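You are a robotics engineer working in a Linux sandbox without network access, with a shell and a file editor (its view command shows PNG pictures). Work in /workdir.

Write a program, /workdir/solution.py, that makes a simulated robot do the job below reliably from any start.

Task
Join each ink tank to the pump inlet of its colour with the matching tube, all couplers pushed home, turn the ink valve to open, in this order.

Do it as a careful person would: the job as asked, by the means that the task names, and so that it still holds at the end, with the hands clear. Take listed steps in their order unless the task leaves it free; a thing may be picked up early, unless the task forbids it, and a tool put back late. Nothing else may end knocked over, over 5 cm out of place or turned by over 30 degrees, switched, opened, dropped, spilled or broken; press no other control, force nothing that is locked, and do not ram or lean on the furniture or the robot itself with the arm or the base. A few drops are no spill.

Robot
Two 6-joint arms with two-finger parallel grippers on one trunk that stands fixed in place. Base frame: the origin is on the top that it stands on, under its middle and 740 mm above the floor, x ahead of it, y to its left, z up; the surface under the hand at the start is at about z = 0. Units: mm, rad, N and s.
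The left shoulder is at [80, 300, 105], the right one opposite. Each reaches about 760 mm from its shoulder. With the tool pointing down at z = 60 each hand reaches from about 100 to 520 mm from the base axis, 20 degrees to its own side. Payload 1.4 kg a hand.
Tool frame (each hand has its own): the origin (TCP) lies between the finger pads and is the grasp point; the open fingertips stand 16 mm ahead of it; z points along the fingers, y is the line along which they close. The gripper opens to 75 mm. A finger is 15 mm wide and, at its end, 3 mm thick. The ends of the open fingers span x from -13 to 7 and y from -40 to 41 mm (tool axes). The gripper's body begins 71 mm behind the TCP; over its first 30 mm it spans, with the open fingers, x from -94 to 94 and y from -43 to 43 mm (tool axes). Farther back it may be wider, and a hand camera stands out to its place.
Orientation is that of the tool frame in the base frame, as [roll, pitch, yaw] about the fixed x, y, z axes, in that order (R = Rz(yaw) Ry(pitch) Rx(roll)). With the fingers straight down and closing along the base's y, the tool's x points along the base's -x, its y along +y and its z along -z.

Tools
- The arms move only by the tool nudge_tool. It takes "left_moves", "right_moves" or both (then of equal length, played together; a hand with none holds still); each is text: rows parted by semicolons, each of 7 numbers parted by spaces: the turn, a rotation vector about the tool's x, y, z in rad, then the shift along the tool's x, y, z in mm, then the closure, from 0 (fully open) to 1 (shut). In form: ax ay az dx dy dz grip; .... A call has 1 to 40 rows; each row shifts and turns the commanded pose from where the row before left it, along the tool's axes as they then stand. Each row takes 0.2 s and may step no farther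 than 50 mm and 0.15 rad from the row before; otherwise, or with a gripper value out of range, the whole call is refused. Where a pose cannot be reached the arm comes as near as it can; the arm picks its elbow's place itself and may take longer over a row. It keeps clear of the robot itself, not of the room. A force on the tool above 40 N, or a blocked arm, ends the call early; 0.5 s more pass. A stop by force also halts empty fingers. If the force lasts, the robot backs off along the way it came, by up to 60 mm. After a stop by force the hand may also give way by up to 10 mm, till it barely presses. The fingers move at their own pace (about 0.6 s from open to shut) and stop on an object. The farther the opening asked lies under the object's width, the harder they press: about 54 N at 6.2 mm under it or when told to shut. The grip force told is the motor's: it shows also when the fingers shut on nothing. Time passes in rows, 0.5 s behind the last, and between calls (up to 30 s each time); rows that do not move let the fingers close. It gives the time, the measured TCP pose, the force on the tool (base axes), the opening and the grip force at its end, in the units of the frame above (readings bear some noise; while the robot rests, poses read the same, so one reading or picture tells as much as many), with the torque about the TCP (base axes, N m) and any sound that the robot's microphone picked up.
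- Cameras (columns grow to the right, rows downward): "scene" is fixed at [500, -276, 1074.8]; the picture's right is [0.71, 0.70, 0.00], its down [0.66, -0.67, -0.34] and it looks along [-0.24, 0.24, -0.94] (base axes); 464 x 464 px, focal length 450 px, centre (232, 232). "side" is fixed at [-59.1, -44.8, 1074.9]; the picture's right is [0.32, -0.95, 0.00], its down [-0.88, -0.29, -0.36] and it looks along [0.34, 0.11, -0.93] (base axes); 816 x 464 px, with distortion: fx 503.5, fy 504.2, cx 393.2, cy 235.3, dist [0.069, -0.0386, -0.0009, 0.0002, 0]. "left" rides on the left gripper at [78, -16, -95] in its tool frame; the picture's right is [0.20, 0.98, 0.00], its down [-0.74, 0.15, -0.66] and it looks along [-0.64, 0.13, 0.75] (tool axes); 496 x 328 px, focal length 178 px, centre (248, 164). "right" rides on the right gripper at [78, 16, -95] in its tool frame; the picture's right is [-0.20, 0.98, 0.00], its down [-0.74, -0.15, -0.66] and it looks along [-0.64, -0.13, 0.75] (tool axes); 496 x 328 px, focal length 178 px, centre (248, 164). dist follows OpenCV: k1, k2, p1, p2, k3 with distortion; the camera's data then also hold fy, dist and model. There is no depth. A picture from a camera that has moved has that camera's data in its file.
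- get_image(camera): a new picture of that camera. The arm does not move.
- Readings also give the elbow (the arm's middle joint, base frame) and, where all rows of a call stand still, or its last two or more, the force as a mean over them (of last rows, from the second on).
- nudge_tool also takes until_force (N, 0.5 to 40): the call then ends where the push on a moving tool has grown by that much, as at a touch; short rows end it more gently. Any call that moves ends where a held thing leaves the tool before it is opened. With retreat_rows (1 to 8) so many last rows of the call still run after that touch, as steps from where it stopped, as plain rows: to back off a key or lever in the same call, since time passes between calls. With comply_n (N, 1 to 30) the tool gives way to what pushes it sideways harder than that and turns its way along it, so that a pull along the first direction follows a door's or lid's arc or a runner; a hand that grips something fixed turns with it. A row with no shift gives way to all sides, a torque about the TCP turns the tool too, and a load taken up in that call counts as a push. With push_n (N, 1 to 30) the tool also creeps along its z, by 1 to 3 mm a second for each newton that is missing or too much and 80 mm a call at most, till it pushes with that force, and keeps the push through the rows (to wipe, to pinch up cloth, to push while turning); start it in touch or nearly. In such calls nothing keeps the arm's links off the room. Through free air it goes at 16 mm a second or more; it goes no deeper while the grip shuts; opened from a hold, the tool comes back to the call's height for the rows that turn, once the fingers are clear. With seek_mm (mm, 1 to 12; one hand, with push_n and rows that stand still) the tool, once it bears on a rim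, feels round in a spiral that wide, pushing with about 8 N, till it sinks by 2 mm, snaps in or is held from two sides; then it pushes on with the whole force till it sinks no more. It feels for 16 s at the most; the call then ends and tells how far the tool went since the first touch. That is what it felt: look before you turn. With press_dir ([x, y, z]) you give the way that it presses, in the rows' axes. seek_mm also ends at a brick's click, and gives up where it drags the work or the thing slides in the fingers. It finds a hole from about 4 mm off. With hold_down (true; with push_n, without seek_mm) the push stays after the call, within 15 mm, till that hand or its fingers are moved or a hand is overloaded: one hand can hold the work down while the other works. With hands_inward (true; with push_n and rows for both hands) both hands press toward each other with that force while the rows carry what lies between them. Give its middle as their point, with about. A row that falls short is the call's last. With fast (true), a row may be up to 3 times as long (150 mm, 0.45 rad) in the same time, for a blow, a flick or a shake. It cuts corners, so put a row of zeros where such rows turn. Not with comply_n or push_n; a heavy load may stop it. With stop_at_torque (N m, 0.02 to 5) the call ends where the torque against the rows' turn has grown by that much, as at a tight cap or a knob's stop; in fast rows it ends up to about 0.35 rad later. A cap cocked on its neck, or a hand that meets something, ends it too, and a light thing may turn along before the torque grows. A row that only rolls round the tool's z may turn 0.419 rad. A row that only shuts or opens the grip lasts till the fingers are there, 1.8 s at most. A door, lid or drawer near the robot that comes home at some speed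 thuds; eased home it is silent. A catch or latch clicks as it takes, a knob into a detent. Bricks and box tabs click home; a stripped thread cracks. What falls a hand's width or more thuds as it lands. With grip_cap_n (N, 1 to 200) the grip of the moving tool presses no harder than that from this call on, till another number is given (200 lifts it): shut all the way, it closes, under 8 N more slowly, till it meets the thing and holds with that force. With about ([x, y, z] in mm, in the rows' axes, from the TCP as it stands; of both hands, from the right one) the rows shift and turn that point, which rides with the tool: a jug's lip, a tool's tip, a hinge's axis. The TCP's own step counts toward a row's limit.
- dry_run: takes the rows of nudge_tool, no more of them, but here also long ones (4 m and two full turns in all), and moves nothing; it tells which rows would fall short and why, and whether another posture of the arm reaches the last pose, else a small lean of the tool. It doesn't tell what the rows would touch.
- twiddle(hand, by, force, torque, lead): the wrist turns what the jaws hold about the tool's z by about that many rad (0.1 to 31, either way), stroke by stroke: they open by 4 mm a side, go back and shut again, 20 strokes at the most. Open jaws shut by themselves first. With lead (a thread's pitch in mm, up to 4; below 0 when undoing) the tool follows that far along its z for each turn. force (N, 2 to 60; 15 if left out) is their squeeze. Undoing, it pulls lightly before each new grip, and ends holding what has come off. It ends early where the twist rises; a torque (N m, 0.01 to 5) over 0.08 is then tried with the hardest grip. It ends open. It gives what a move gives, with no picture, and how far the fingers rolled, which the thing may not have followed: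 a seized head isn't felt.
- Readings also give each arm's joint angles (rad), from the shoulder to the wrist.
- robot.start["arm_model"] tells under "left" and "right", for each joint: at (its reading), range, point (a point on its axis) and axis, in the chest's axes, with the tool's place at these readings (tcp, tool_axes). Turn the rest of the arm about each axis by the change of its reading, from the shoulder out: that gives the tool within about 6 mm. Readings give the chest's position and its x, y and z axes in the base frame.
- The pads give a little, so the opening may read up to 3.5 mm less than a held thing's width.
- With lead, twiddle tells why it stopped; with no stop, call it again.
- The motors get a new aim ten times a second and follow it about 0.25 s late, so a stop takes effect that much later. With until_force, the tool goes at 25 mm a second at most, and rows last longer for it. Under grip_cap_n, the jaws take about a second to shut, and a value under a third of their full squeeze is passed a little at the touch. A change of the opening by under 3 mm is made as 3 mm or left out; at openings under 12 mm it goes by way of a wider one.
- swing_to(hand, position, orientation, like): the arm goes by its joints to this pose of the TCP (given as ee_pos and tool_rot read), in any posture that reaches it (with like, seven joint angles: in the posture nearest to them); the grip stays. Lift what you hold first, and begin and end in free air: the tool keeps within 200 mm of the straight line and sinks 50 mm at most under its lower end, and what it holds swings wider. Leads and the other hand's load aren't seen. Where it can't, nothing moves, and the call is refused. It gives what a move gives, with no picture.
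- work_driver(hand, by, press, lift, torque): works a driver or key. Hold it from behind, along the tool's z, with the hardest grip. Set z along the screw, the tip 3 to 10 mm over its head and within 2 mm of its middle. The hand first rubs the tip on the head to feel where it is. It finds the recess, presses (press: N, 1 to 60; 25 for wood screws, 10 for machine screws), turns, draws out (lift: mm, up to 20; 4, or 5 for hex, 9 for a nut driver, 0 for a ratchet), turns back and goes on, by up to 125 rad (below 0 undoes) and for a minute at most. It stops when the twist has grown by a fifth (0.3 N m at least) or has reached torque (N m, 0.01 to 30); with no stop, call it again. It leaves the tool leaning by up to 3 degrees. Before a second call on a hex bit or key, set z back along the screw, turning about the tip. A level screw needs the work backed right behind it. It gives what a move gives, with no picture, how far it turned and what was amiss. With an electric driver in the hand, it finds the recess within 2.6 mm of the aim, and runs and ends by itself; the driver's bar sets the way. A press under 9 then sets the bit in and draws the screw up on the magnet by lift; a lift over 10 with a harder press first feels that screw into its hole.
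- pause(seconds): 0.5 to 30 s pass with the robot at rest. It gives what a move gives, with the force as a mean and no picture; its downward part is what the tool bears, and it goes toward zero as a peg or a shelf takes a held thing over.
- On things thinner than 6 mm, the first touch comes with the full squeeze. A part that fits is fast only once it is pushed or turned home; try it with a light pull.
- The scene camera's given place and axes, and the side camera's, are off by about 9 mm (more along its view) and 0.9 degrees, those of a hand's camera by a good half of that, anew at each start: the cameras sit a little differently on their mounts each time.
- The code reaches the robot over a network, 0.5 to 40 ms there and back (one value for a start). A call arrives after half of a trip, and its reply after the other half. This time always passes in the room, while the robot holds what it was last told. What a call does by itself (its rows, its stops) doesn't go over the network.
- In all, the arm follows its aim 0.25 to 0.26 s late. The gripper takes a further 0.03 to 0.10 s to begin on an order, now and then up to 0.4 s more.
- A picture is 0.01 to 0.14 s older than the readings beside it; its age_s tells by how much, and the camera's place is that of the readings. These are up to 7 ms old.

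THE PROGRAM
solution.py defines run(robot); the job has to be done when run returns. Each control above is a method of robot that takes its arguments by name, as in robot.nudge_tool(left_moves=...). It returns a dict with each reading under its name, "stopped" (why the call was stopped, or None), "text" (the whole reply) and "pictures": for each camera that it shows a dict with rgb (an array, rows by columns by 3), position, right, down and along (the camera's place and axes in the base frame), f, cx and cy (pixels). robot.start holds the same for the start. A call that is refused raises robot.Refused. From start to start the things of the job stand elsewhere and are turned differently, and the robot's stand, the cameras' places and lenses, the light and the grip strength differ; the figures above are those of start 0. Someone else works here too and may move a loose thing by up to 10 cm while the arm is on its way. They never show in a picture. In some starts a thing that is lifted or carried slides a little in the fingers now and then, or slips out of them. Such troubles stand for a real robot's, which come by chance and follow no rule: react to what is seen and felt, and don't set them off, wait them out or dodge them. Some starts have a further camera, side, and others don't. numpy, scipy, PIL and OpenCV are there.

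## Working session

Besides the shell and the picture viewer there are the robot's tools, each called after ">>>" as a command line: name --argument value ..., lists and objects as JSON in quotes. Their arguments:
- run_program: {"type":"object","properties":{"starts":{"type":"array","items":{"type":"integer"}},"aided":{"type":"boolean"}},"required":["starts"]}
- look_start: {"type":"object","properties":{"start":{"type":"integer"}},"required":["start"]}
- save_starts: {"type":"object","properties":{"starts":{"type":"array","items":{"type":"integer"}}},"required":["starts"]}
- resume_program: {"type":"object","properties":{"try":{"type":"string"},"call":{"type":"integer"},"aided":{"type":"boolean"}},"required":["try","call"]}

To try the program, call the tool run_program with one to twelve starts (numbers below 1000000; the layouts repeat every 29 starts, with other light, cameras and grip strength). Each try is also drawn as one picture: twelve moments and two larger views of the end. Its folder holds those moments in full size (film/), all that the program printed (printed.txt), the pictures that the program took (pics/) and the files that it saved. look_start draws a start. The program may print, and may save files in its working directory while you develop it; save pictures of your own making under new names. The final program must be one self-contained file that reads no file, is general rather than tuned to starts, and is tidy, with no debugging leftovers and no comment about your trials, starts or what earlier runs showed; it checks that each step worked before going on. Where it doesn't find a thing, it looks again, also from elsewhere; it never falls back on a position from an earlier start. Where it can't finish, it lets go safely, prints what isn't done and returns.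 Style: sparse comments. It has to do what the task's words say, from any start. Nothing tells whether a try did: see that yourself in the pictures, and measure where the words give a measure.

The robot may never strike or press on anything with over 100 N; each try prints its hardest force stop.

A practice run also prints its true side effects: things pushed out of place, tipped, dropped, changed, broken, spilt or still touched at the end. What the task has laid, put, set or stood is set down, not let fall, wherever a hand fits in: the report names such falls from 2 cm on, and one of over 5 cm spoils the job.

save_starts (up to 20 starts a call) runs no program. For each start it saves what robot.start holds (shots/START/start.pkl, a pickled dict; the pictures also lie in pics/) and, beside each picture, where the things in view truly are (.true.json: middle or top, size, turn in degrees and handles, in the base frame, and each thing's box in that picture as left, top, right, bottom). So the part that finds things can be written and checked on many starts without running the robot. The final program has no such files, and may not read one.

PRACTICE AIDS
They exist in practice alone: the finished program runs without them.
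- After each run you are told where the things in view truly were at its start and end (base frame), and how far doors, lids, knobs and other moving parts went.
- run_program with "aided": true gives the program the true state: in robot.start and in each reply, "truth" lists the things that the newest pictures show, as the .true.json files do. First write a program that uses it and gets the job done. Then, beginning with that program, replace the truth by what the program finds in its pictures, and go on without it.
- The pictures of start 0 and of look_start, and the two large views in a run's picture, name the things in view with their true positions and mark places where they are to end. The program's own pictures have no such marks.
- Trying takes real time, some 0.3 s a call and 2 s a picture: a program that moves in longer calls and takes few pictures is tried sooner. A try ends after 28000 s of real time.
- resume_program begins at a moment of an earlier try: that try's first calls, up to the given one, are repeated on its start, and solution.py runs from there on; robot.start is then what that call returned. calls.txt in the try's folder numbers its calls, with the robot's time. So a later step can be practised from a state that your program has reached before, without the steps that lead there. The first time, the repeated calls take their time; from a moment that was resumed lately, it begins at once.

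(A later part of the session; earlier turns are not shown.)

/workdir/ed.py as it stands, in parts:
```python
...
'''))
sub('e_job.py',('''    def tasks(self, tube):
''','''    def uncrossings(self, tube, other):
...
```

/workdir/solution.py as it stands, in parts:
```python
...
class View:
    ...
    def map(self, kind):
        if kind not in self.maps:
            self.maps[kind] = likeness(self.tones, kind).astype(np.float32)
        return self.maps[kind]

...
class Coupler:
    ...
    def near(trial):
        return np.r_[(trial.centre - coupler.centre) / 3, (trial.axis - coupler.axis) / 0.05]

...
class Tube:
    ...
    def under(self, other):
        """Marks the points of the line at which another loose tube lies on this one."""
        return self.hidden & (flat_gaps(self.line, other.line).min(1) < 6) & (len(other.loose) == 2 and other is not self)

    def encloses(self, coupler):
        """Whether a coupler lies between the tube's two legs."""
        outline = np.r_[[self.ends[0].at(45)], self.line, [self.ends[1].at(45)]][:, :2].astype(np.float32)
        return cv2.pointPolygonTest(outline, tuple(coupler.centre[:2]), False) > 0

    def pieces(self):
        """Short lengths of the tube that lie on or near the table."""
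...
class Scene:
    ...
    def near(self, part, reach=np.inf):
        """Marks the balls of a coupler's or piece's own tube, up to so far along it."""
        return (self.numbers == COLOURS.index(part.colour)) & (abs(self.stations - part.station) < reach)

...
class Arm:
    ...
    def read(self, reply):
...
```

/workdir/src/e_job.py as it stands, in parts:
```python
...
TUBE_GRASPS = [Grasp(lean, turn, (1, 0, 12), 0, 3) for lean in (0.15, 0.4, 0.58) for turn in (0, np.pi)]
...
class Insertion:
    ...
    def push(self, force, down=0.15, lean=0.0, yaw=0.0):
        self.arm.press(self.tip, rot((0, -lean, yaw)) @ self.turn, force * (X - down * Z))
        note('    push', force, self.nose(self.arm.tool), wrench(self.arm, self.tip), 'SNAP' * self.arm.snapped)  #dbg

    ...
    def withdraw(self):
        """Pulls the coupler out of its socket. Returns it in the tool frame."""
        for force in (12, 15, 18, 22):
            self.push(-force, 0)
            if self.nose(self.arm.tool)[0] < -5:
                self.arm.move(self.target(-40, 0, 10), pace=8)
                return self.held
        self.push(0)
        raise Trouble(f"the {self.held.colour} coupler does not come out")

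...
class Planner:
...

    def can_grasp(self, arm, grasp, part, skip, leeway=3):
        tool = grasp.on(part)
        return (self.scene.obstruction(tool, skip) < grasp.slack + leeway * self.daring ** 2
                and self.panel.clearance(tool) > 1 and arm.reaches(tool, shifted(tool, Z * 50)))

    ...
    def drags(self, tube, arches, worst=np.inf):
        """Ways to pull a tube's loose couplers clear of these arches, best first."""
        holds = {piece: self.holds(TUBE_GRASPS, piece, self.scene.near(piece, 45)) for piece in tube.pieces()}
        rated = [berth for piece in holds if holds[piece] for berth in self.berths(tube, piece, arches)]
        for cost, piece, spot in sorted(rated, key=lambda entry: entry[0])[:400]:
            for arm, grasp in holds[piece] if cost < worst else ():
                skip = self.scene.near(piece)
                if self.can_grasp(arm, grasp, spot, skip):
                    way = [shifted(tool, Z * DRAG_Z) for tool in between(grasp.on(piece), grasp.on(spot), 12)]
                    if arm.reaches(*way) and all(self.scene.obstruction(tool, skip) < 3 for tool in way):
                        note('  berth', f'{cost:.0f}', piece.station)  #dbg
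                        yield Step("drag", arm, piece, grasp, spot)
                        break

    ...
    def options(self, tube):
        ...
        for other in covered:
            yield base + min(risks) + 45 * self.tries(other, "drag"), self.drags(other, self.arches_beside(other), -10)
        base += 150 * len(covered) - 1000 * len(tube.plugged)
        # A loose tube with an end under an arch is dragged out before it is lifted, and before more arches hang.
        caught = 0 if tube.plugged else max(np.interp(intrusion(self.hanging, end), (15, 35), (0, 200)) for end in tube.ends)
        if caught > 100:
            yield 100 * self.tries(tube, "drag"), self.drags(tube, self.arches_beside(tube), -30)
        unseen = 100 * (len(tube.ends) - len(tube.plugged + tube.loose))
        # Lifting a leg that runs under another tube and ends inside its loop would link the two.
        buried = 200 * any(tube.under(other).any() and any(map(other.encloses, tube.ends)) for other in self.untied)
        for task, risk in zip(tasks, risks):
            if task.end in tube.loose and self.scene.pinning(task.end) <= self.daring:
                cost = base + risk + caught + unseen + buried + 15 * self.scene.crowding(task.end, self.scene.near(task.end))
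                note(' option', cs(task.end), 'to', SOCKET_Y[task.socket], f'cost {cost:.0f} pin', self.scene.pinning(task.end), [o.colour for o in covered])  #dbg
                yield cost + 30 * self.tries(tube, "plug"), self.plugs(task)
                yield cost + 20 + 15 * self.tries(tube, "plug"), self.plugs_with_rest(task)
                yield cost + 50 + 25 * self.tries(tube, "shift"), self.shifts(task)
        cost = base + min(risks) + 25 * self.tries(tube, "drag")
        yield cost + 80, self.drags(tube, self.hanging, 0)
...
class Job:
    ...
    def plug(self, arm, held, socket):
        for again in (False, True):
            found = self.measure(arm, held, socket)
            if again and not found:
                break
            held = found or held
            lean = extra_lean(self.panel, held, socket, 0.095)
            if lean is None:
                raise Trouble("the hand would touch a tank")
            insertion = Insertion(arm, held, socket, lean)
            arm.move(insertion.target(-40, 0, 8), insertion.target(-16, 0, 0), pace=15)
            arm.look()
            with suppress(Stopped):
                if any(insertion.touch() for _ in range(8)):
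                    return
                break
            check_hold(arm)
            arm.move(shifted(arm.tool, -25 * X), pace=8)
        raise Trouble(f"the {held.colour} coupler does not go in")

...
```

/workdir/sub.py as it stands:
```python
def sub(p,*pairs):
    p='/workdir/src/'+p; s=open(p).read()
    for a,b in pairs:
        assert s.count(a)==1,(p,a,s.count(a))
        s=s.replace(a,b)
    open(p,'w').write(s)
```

View /workdir/v/a.png

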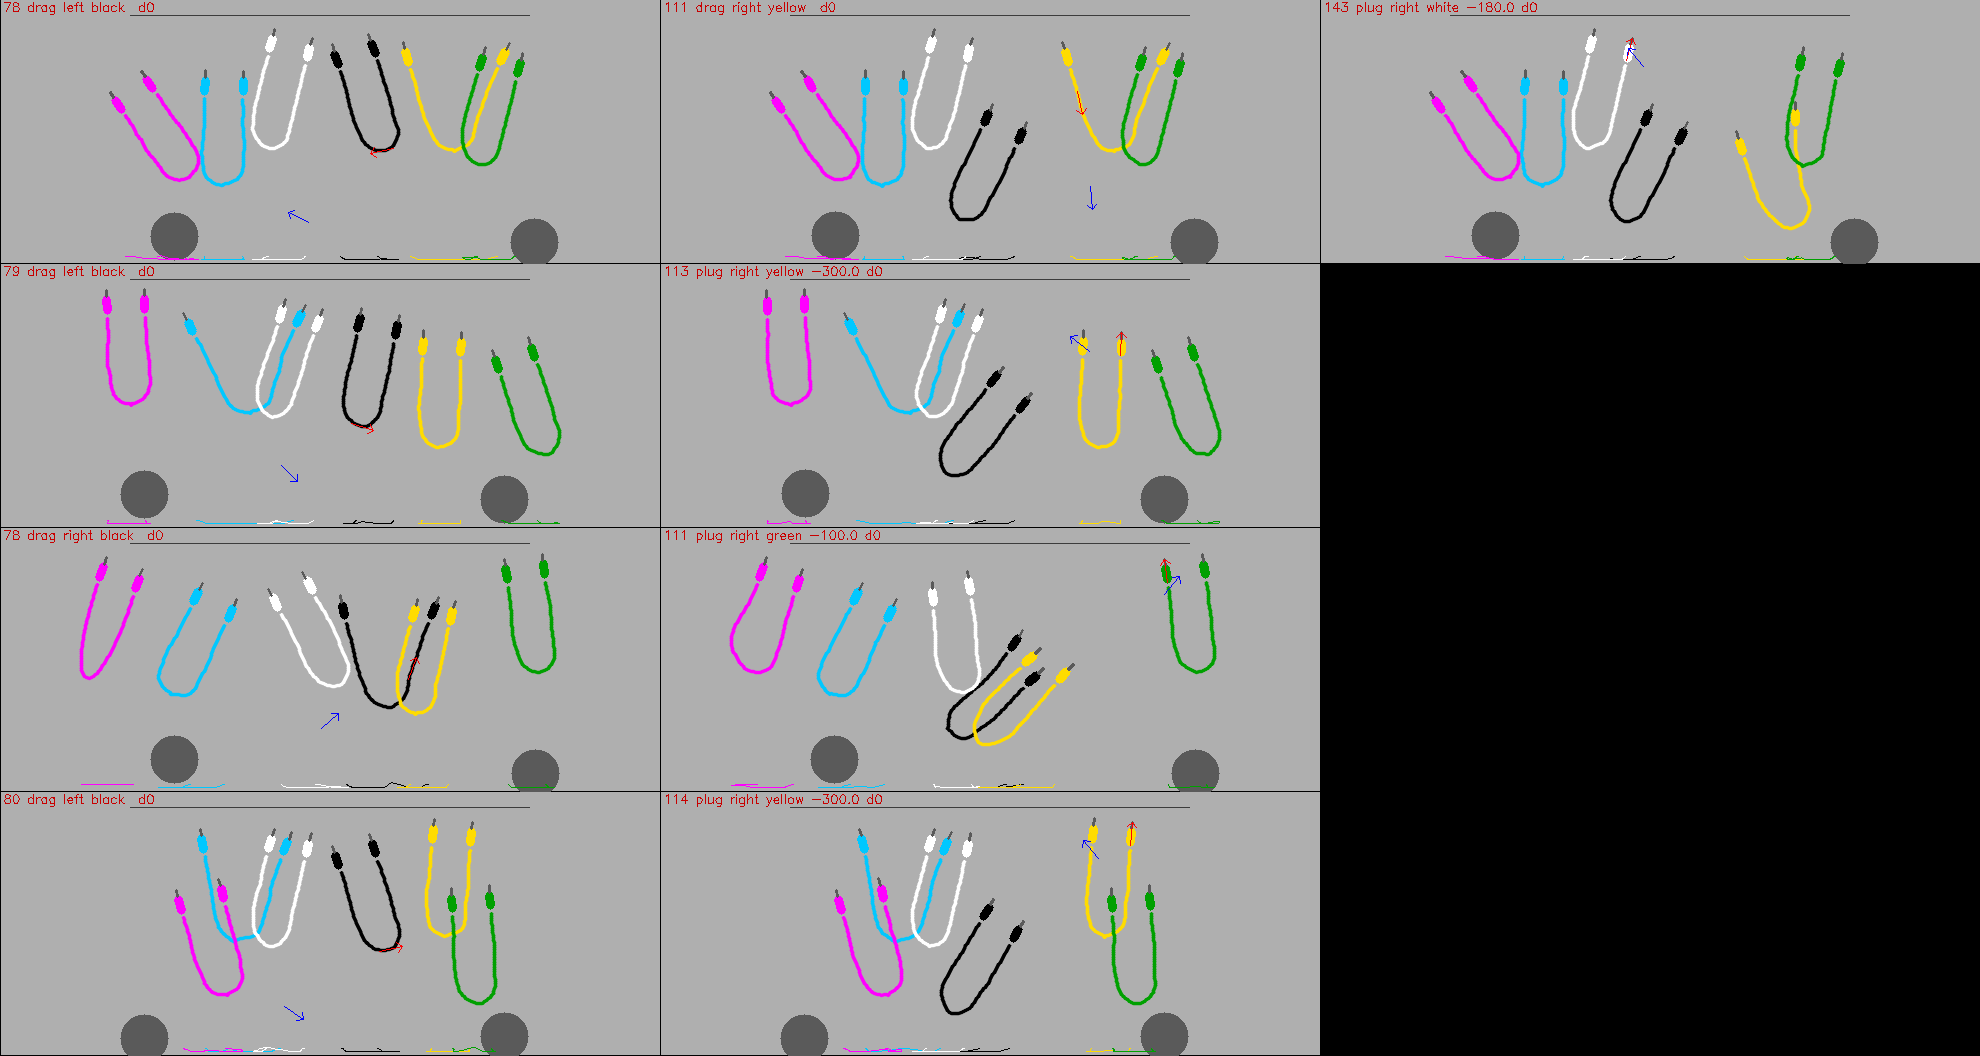

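```bash
cd /workdir; sed -n 385,397p runs/035_start24/out.txt | cut -c1-260; grep -n -B8 -A4 "STOP" runs/035_start15/out.txt | cut -c1-200 | head -40; cat src/d_arm.py
```

```text
[1071] STEP unplug left green [ -14.  -100.    44.8] yaw 0 pit 0.0 q 0.00 to -100.0 [0.8 0. ] green [-200.   -10.     7.5] yaw 0 pit 0.0 q 0.00 None t 1408.5
[1074]   at [ 2.1  1.9  0.9 -0.4 -0.2  0.4] [-0.4, 0.3, 0.4]
[1075]   at [-0.3  1.5 -0.8  0.1  0.   0.4] [-0.8, 2.3, 0.4]
[1077]     push -12 [ 4.4 -2.6 -2.3] [ 8.4  1.6  1.8 -0.  -0.  -0.1] 
[1078]     push -15 [-61.2  -0.7 -37.2] [ 0.5  1.1  0.  -0.  -0.  -0. ] 
[1081]    STOP pening: 74.9
right_finger_force: 0.2
right_joint angles: [-0.555, -0.133, 0.0, 1.833, 1.3, 1.459, -0.604]
right_elbow: [46.9, -292.1, 367.0]
left joints allow a turn about the tool's z of: [3.491, 0.0]
chest position: [-0.0, 0.0, 105.0]
chest axes: [[1.0, 0.0, 0.0], [0.0, 1.0, 0.0], [0.0, 0.0, 1.0]] False [-190.9  -27.8   47.3]
[1085] TROUBLE the left arm was stopped: out of reach
385-[764]     push 16 [10.6 -1.7  1.2] [-13.9  -0.2   2.7  -0.   -0.    0. ] 
386-[765]     push 20 [15.7 -0.5  1.4] [-16.6  -0.4   4.7  -0.    0.1   0.1] SNAP
387-[766]     push 12 [15.5 -0.1  1.3] [-12.8  -0.1   2.    0.    0.1  -0. ] SNAP
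388-[767]     push 0 [13.4 -0.5 -0.1] [-1.6  0.5  0.4 -0.   0.  -0. ] SNAP
389-[861]  option cyan [-31.  -16.9   7.5] yaw -46 pit -0.0 q 1.29 to 60.0 cost -969 pin 2 []
390-[862] STEP unplug left cyan [-14.  300.   44.8] yaw 0 pit 0.0 q 0.00 to 300.0 [0.8 0. ] cyan [-220.    90.     7.5] yaw -34 pit 0.0 q 0.00 None t 1094.4
391-[865]   at [ 0.9 -0.3 -0.4 -0.  -0.  -0.1] [-0.7, -0.4, 1.0]
392-[867]     push -12 [ 7.3 -0.1 -2.6] [ 8.8 -0.2  1.8  0.  -0.   0.1] 
393:[868]    STOP stopped in row 3 (left hand): the arm was blocked; the commanded pose is now the measured one False [-49.2 299.5  37.7]
394-[870] TROUBLE the left arm was stopped: stopped in row 3 (left hand): the arm was blocked; the commanded pose is now the measured one
395-[878]   berth -87 293.7804878048781
396-[906] LOST 0
397-[906]   berth -338 165.0


class Arm:
    """One arm: learns how its readings and its soft joints err, and moves in the panel frame."""

    def __init__(self, robot, name, panel):
        self.robot, self.name, self.side, self.panel = robot, name, SIDES[name], panel
        start = robot.start
        chest = pose(np.array(start["chest axes"]).T, start["chest position"])
        self.chain = Chain(start["arm_model"][name], chest)
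        self.snapped = False
        self.read(start)
        self.mount = inv(self.chain.forward(self.q)) @ camera_pose(start["pictures"][name])
        self.command, self.grip, self.parked = self.q.copy(), 0.0, True
        self.forget()

    def read(self, reply):
        self.opening = reply[self.name + "_opening"]
        self.squeeze = reply[self.name + "_finger_force"]  #dbg
        self.reply = reply  #dbg
        self.snapped |= "snap" in reply["text"]
        turn = Rotation.from_euler("xyz", reply[self.name + "_tool_rot"]).as_matrix()
        joints = np.array(reply[self.name + "_joint angles"])[self.chain.used]
        refined = self.chain.inverse(pose(turn, reply[self.name + "_ee_pos"]), joints)
        self.q = joints if refined is None else refined

    @staticmethod
    def panel_pose(model):
        return pose(rot(Z * model[8]), (PANEL_GUESS_X + model[6], model[7], 0))

    def predicted(self, q, model):
        return inv(self.panel_pose(model)) @ self.chain.forward(q + model[:6]) @ nudged(np.eye(4), model[9:])

    @property
    def tool(self):
        return nudged(self.predicted(self.q, self.model), self.local)

    @property
    def foot(self):
        return carry(inv(self.panel_pose(self.model)), self.chain.points[0] * [1, 1, 0])

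    def elbow_room(self, q):
        """How far the hand is from its own arm's foot, column and upper arm, and from the robot's mast."""
        tool, _, (foot, shoulder, elbow, *_) = self.chain.links(q)
        limbs = np.r_[np.linspace(foot * [1, 1, 0], shoulder, 6), np.linspace(shoulder, elbow, 14)]
        gaps = cdist(carry(tool, HAND_BALLS[:, :3] * [1, self.side, 1]), limbs).min(1) - HAND_BALLS[:, 3]
        hand = carry(tool, HAND)
        return min(gaps.min(), (abs(hand - limbs[0]) - FOOT_PLATE).max(1).min(), np.hypot(*hand.T[:2]).min() - MAST_R)

    def solve(self, target, q, margin):
        """The joint readings near q at which the tool would be at the target, or None."""
        seat = nudged(np.eye(4), self.model[9:])
        q = self.chain.inverse(self.panel_pose(self.model) @ nudged(target, -self.local) @ inv(seat),
                               q + self.model[:6], -0.6)
        if q is None:
            return None
        q = q - self.model[:6]
        return q if np.all((q > self.chain.low + margin) & (q < self.chain.high - margin)) else None

    def reaches(self, *targets):
        q = self.chain.zero
        for target in targets:
            q = self.solve(target, q, 0.06)
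            if q is None or q[2] < LEAST_ELBOW or self.elbow_room(q) < 12:
                return False
        return True

    def leant(self, position):
        """The tool pose at this place with the least lean that is in reach, or None."""
        for lean in np.arange(0, 0.9, 0.1):
            tool = tool_pose(position, 0, lean)
            if self.reaches(tool) and self.panel.clearance(tool) > 8:
                return tool
        return None

    def rows(self, commands):
        last, rows = self.chain.forward(self.command), []
        for command in commands:
            target = self.chain.forward(command)
            change = difference(target, last)
            count = int(max(np.linalg.norm(change[:3]) / 48, np.linalg.norm(change[3:]) / 0.145)) + 1
            for part in between(last, target, count):
                step, last = inv(last) @ part, part
                rows.append(" ".join(f"{v:.5f}" for v in (*rotvec(step[:3, :3]), *step[:3, 3], self.grip)))
        return rows

    def play(self, commands, free=True, **options):
        """Runs through these joint commands; free tells that nothing bears on the hand at the end."""
        rows, self.parked = self.rows(commands), False
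        for first in range(0, len(rows), 40):
            reply = self.robot.nudge_tool(**{self.name + "_moves": ";".join(rows[first:first + 40])}, **options)
            self.read(reply)
            if reply["stopped"] or "out of reach" in reply["text"]:
                self.command = self.q.copy()
                note('   STOP', reply['stopped'] or reply['text'][-300:], 'snap' in reply['text'], self.tool[:3, 3])  #dbg
                raise Stopped(f"the {self.name} arm was stopped: {reply['stopped'] or 'out of reach'}")
        self.command = commands[-1]
        if free:
            self.command = self.q + np.clip(self.command - self.q, -2.2 * DEAD_BAND, 2.2 * DEAD_BAND)

    def with_room(self, target, q):
        """Joint readings near q for the target, or for a place farther out if the hand would meet the robot there."""
        away = unit(unit((target[:3, 3] - self.foot) * [1, 1, 0]) + X)
        for distance in range(0, 100, 8):
            q = self.solve(shifted(target, distance * away), q, -0.4)
            if q is None or self.elbow_room(q) > 6:
                break
        return q

    def commands(self, targets, pace):
        """Joint commands along straight lines through the targets, ahead of them by the joints' friction."""
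        last, poses, path = self.tool, [], [self.q]
        for target in targets:
            change = difference(target, last)
            count = int(max(np.linalg.norm(change[:3]), np.linalg.norm(change[3:]) * 300) / pace) + 1
            poses, last = poses + between(last, target, count), target
        for part in poses:
            solved = self.with_room(part, path[-1])
            if solved is not None:
                path += list(np.linspace(path[-1], solved, int(abs(solved - path[-1]).max() / 0.3) + 2)[1:])
        if solved is None:
            raise Trouble(f"the {self.name} arm cannot reach that pose")
        lead, rest, commands = self.command - self.q, self.q, []
        for q in path[1:]:
            moving = abs(q - rest) > 0.002
            lead = np.where(moving, np.sign(q - rest) * DEAD_BAND, np.clip(lead, -DEAD_BAND, DEAD_BAND))
            commands.append(np.clip(q + lead, self.chain.low + 0.01, self.chain.high - 0.01))
            rest = np.where(moving, q, rest)
        return commands

    def move(self, *targets, opening=None, pace=35, free=True):
        commands = self.commands(targets, pace)
        if opening is not None:
            self.grip = 1 - opening / FULL_OPENING
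        self.play(commands, free)

    def settle(self, target, miss=np.zeros(3)):
        """Eases to a pose near things, allowing for the expected miss, and corrects what is left of it."""
        for _ in range(2):
            self.move(shifted(target, -miss), pace=8, free=False)
            left = (self.tool - target)[:3, 3]
            note('  at', dg(difference(self.tool, target)), self.reply[self.name + '_wrist_force'])  #dbg
            if np.linalg.norm(left) < 1.8:
                return
            miss = miss + np.clip(0.7 * left, -2.5, 2.5)

    def sweep(self, start, end):
        """Poses from one to another that swing round the arm's foot, as its joints do."""
        def polar(tool):
            x, y, z = tool[:3, 3] - self.foot
            bearing = np.arctan2(y, x)
            return np.array([bearing, wrapped(yaw_of(tool) - bearing), lean_of(tool), np.hypot(x, y), z])

        count, poses = int(abs(polar(end) - polar(start))[:2].max() / 0.5) + 2, []
        for bearing, turn, lean, radius, z in np.linspace(polar(start), polar(end), count)[1:-1]:
            x, y, _ = self.foot + radius * heading(bearing)
            poses.append(tool_pose((min(x, TRAVEL_X), y, z), bearing + turn, lean))
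        return [start, *poses, end]

    def route(self, target):
        """Poses that lead up, across and on to the target, clear of the panel and the tubes."""
        def aloft(t, x):
            return pose(t[:3, :3], (min(t[0, 3], x), t[1, 3], max(t[2, 3], TRAVEL_Z)))

        across = self.sweep(aloft(self.tool, TRAVEL_X), aloft(target, TRAVEL_X))
        return [aloft(self.tool, np.inf), *across, aloft(target, np.inf), target]

    def travel(self, target, opening=None):
        self.move(*self.route(target), opening=opening, pace=44)

    def clears_itself(self, *targets):
        try:
            rows = self.rows(self.commands(targets, 150))
        except Trouble:
            return False
        return "short" not in self.robot.dry_run(**{self.name + "_moves": ";".join(rows[:40])})["text"]

    def park(self):
        if not self.parked:
            self.travel(inv(self.panel_pose(self.model)) @ tool_pose((260, self.side * 430, 150), 0, 0.2))
            self.parked = True

    def set_opening(self, opening, squeeze=FULL_SQUEEZE):
        self.grip = 1 - opening / FULL_OPENING
        self.play([self.command], free=False, grip_cap_n=squeeze)

    def press(self, point, turn, force, shift=0):
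        """Pushes with a point of the tool frame, at its present place plus a shift, with the tool so turned."""
        q = self.solve(pose(turn, carry(self.tool, point) + shift - turn @ point), self.q, -0.1)
        if q is None:
            raise Trouble(f"the {self.name} arm cannot push there")
        wrench = np.r_[force, np.cross(self.chain.forward(q)[:3, :3] @ point, force)]
        loaded = q + self.chain.jacobian(q).T @ wrench / STIFFNESS
        self.play(list(np.linspace(self.command, loaded, 4)[1:]), free=False)

    def picture(self):
        reply = self.robot.get_image(camera=self.name)
        self.snapped |= "snap" in reply["text"]
        view = View(reply["pictures"][self.name], self.tool @ self.mount, self.mount, self.opening)
        keep(self, view)  #dbg
        return view

    def learn(self, q, camera, information):
        """Refits joint offsets, the panel's place and the hand's seat to the sightings of the face."""
        spread = np.linalg.inv(information + np.diag(1 / (10 * MODEL_SPREAD) ** 2)) + np.diag(MODEL_SPREAD ** 2)
        self.sightings.append((q, camera, np.linalg.inv(np.linalg.cholesky(spread))))
        kept = self.sightings[:8] + self.sightings[8:][-12:]

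        def cost(model):
            misses = [weight @ difference(self.predicted(q, model) @ self.mount, seen) for q, seen, weight in kept]
            return np.r_[softened(np.ravel(misses), 2.5), model / MODEL_PRIOR]

        if len(kept) == 1:
            self.model[6:8] += (self.predicted(q, self.model) @ self.mount - camera)[:2, 3]
        self.model = least_squares(cost, self.model, x_scale=MODEL_PRIOR, max_nfev=8 if len(kept) < 8 else 3).x

    def register(self, view, q):
        """Corrects the view's camera pose from the face. Returns how many of the face's edges fit."""
        reaches = (6, 4, 2.5, 2) if len(self.sightings) >= 6 else (10, 6, 4, 2.5, 2)
        found = track_face(view, self.panel, MODEL_SPREAD * 7, reaches)
        view.tracked = bool(found)  #dbg
        if not found:
            return 0
        camera, information, edges = found
        self.learn(q, camera, information)
        expected = self.predicted(q, self.model) @ self.mount
        gain = np.linalg.solve(information + np.diag(1 / MODEL_SPREAD ** 2), information)
        view.camera = nudged(expected, gain @ difference(camera, expected))
        self.local = difference(view.tool, self.predicted(q, self.model))
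        return edges

    def look(self):
        view = self.picture()
        self.register(view, self.q)
        return view

    def loaded_tool(self, force):
        """Where the tool is while a push bends the arm."""
        view = self.picture()
        view.camera = shifted(view.camera, -force * BENDING)
        found = track_face(view, self.panel, MODEL_SPREAD * 2, (4, 2.5, 2))
        view.tracked = bool(found)  #dbg
        if found:
            view.camera = found[0]
        return view.tool

    def forget(self):
        self.model, self.local, self.sightings = np.zeros(15), np.zeros(6), []

    def register_all(self, shots, first, camera):
        """Learns the model afresh, from a guess at one view's camera pose. Returns each view's fitting edges."""
        self.forget()
        first.camera = camera
        edges = {first: self.register(first, shots[first])}
        for view in [*shots] * 2 if edges[first] else ():
            if not edges.get(view):
                view.camera = nudged(self.predicted(shots[view], self.model), self.local) @ self.mount
                edges[view] = self.register(view, shots[view])
        note('  guess', self.model[6:8], list(map(int, edges.values())))  #dbg
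        return edges

    def calibrate(self, back, aside):
        """Finds the panel from several places. Returns the views that show its face."""
        self.forget()
        shots = {}
        for x, y, z, yaw, lean in FIRST_LOOKS:
            self.move(tool_pose((x - back, self.side * (y + aside), z), self.side * yaw, lean), opening=FULL_OPENING)
            shots = {self.picture(): self.q, **shots}
        mount = find_mount([*shots], self.mount)
        self.mount = self.mount if mount is None else mount
        for view, q in shots.items():
            view.mount, view.camera = self.mount, self.predicted(q, self.model) @ self.mount
            view.hand = view.hand_mask()
        # The sockets repeat, so a single view can mislead: keep the guess that fits all views best.
        guesses = [(view, camera) for view in shots if (camera := find_face(view)) is not None]
        if not guesses:
            return []
        best = max(guesses, key=lambda guess: sum(self.register_all(shots, *guess).values()))
        return [view for view, edges in self.register_all(shots, *best).items() if edges]
```

```bash
cd /workdir; python3 - <<'E'
from sub import sub
sub('e_job.py',('''        holds = {piece: self.holds(TUBE_GRASPS, piece, self.scene.near(piece, 45)) for piece in tube.pieces()}
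''','''        pieces = [piece for piece in tube.pieces() if not self.buried(tube, piece)]
        holds = {piece: self.holds(TUBE_GRASPS, piece, self.scene.near(piece, 45)) for piece in pieces}
'''),('''        # Lifting a leg that runs under another tube and ends inside its loop would link the two.
        buried = 200 * any(tube.under(other).any() and any(map(other.encloses, tube.ends)) for other in self.untied)
''','''        buried = 200 * any(self.buried(tube, end) for end in tube.ends)
'''),('''    def can_grasp(self''','''    def buried(self, tube, part):
        """Whether a part lies in the loop of a tube that rests on its own; lifting it would link the two."""
        return any(tube.under(other).any() and other.encloses(part) for other in self.untied)

    def can_grasp(self'''),('''            self.push(-force, 0)
''','''            with suppress(Stopped):
                self.push(-force, 0)
'''))
E
./build.sh final; python3 -m pyflakes solution.py; python3 - <<'E'
import re,collections
s=open('/workdir/solution.py').read()
c=collections.Counter(re.findall(r'[A-Za-z_]\w*',s))
import ast
t=ast.parse(s); names=set()
for n in ast.walk(t):
    if isinstance(n,(ast.FunctionDef,ast.ClassDef)): names.add(n.name)
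    elif isinstance(n,ast.Name) and isinstance(n.ctx,ast.Store): names.add(n.id)
    elif isinstance(n,ast.Attribute) and isinstance(n.ctx,ast.Store): names.add(n.attr)
    elif isinstance(n,ast.alias): names.add((n.asname or n.name).split('.')[-1])
    elif isinstance(n,ast.arg): names.add(n.arg)
print([n for n in names if c[n]<2])
for i,l in enumerate(s.split('\n'),1):
    if len(l)>120: print(i,len(l),l.strip()[:170])
E
```

```text
2106 solution.py
[]
48 121 FINGER_SECTIONS = np.array([(-58, -94, 27), (-46, -66, 26), (-35, -44, 22), (-24, -33, 17), (-8, -22, 9), (16, -4, 3)]).T
779 127 if np.linalg.norm(sight) > 290 or abs(unit(sight)[0]) > 0.8 or not view.clear(view.project(home.at(-outs - 16))).all():
835 124 flanks = [(centres + np.array([-7, 0, 7])[:, None] * axes + BODY_R * (graze * top + s * np.sqrt(1 - graze ** 2) * side),
843 137 rim = (points - eye) * (((centres - eye) * axes).sum(-1, keepdims=True) - BODY_HALF) / ((points - eye) * axes).sum(-1, keepdims=True)
870 128 rear = centres[np.argmax(score - 0.004 * (steps ** 2 / [spread[0] ** 2, 1, spread[0] ** 2]).sum(1))] - BODY_HALF * held.axis
889 133 (trial.centre - held.centre) / spread[0], (trial.axis - held.axis) / spread[1], 100 * step[3:] @ found.axis]
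903 127 return max([found] + [fit for fit in tipped if fit.quality > max(found.quality + 0.15, 0.66)], key=lambda fit: fit.quality)
1006 122 return self.hidden & (flat_gaps(self.line, other.line).min(1) < 6) & (len(other.loose) == 2 and other is not self)
1018 121 piece.centre, piece.station = np.r_[piece.centre[:2], max(TUBE_R, piece.centre[2] - 6)], self.stations[k]
1035 129 balls.append(np.column_stack([points, *np.broadcast_arrays(*facts, number, len(plugged), points[:, 0])[:4]]))
1407 124 place = np.array([np.clip(x, -195, -75), SOCKET_Y[task.socket] - task.side * np.clip(-task.side * y, 120, 200), BODY_R])
1562 121 ways = [(arm, grasp, new) for arm, new in self.pluggers(task.socket) for holder, grasp in holds if holder is arm]
1576 125 rated.append((self.unease(spot, self.hanging, skip) + haul / 10 + max(span - 220, 0) / 2 + 15 * abs(spot.yaw)
1618 121 return [(costs[k], piece, Coupler(piece.colour, goals[k], turned[k] @ piece.axis)) for k in np.flatnonzero(good)]
1651 125 rated.append((max(intrusion(self.hanging, spot), -150) + self.unease(spot, [], skip) + 20 * abs(turn), spot))
1695 122 twists = [np.arccos(landed.axis @ unit((landed.centre - arm.foot) * [1, 1, 0])) for arm, _ in self.pluggers(last)]
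1697 129 + np.interp(intrusion(arches, landed), (0, 30), (0, 100)) + np.interp(min(twists, default=3), (1.2, 2), (0, 60)))
1731 125 caught = 0 if tube.plugged else max(np.interp(intrusion(self.hanging, end), (15, 35), (0, 200)) for end in tube.ends)
1738 125 cost = base + risk + caught + unseen + buried + 15 * self.scene.crowding(task.end, self.scene.near(task.end))
1980 128 if step.kind not in LIGHT_STEPS and arm.grip == 1 and arm.opening > 2 and arm.tool[2, 3] > step.part.centre[2] + 22:
2011 162 planner = Planner(self.arms, self.panel, self.glance((last.part if last.socket in self.panel.free(colour) else last.spot).centre[1]), self.history, 0)
2012 121 step = self.choose(itertools.takewhile(lambda step: step.kind in ("plug", "shift"), planner.steps([colour])))
python3.13: No module named pyflakes
```

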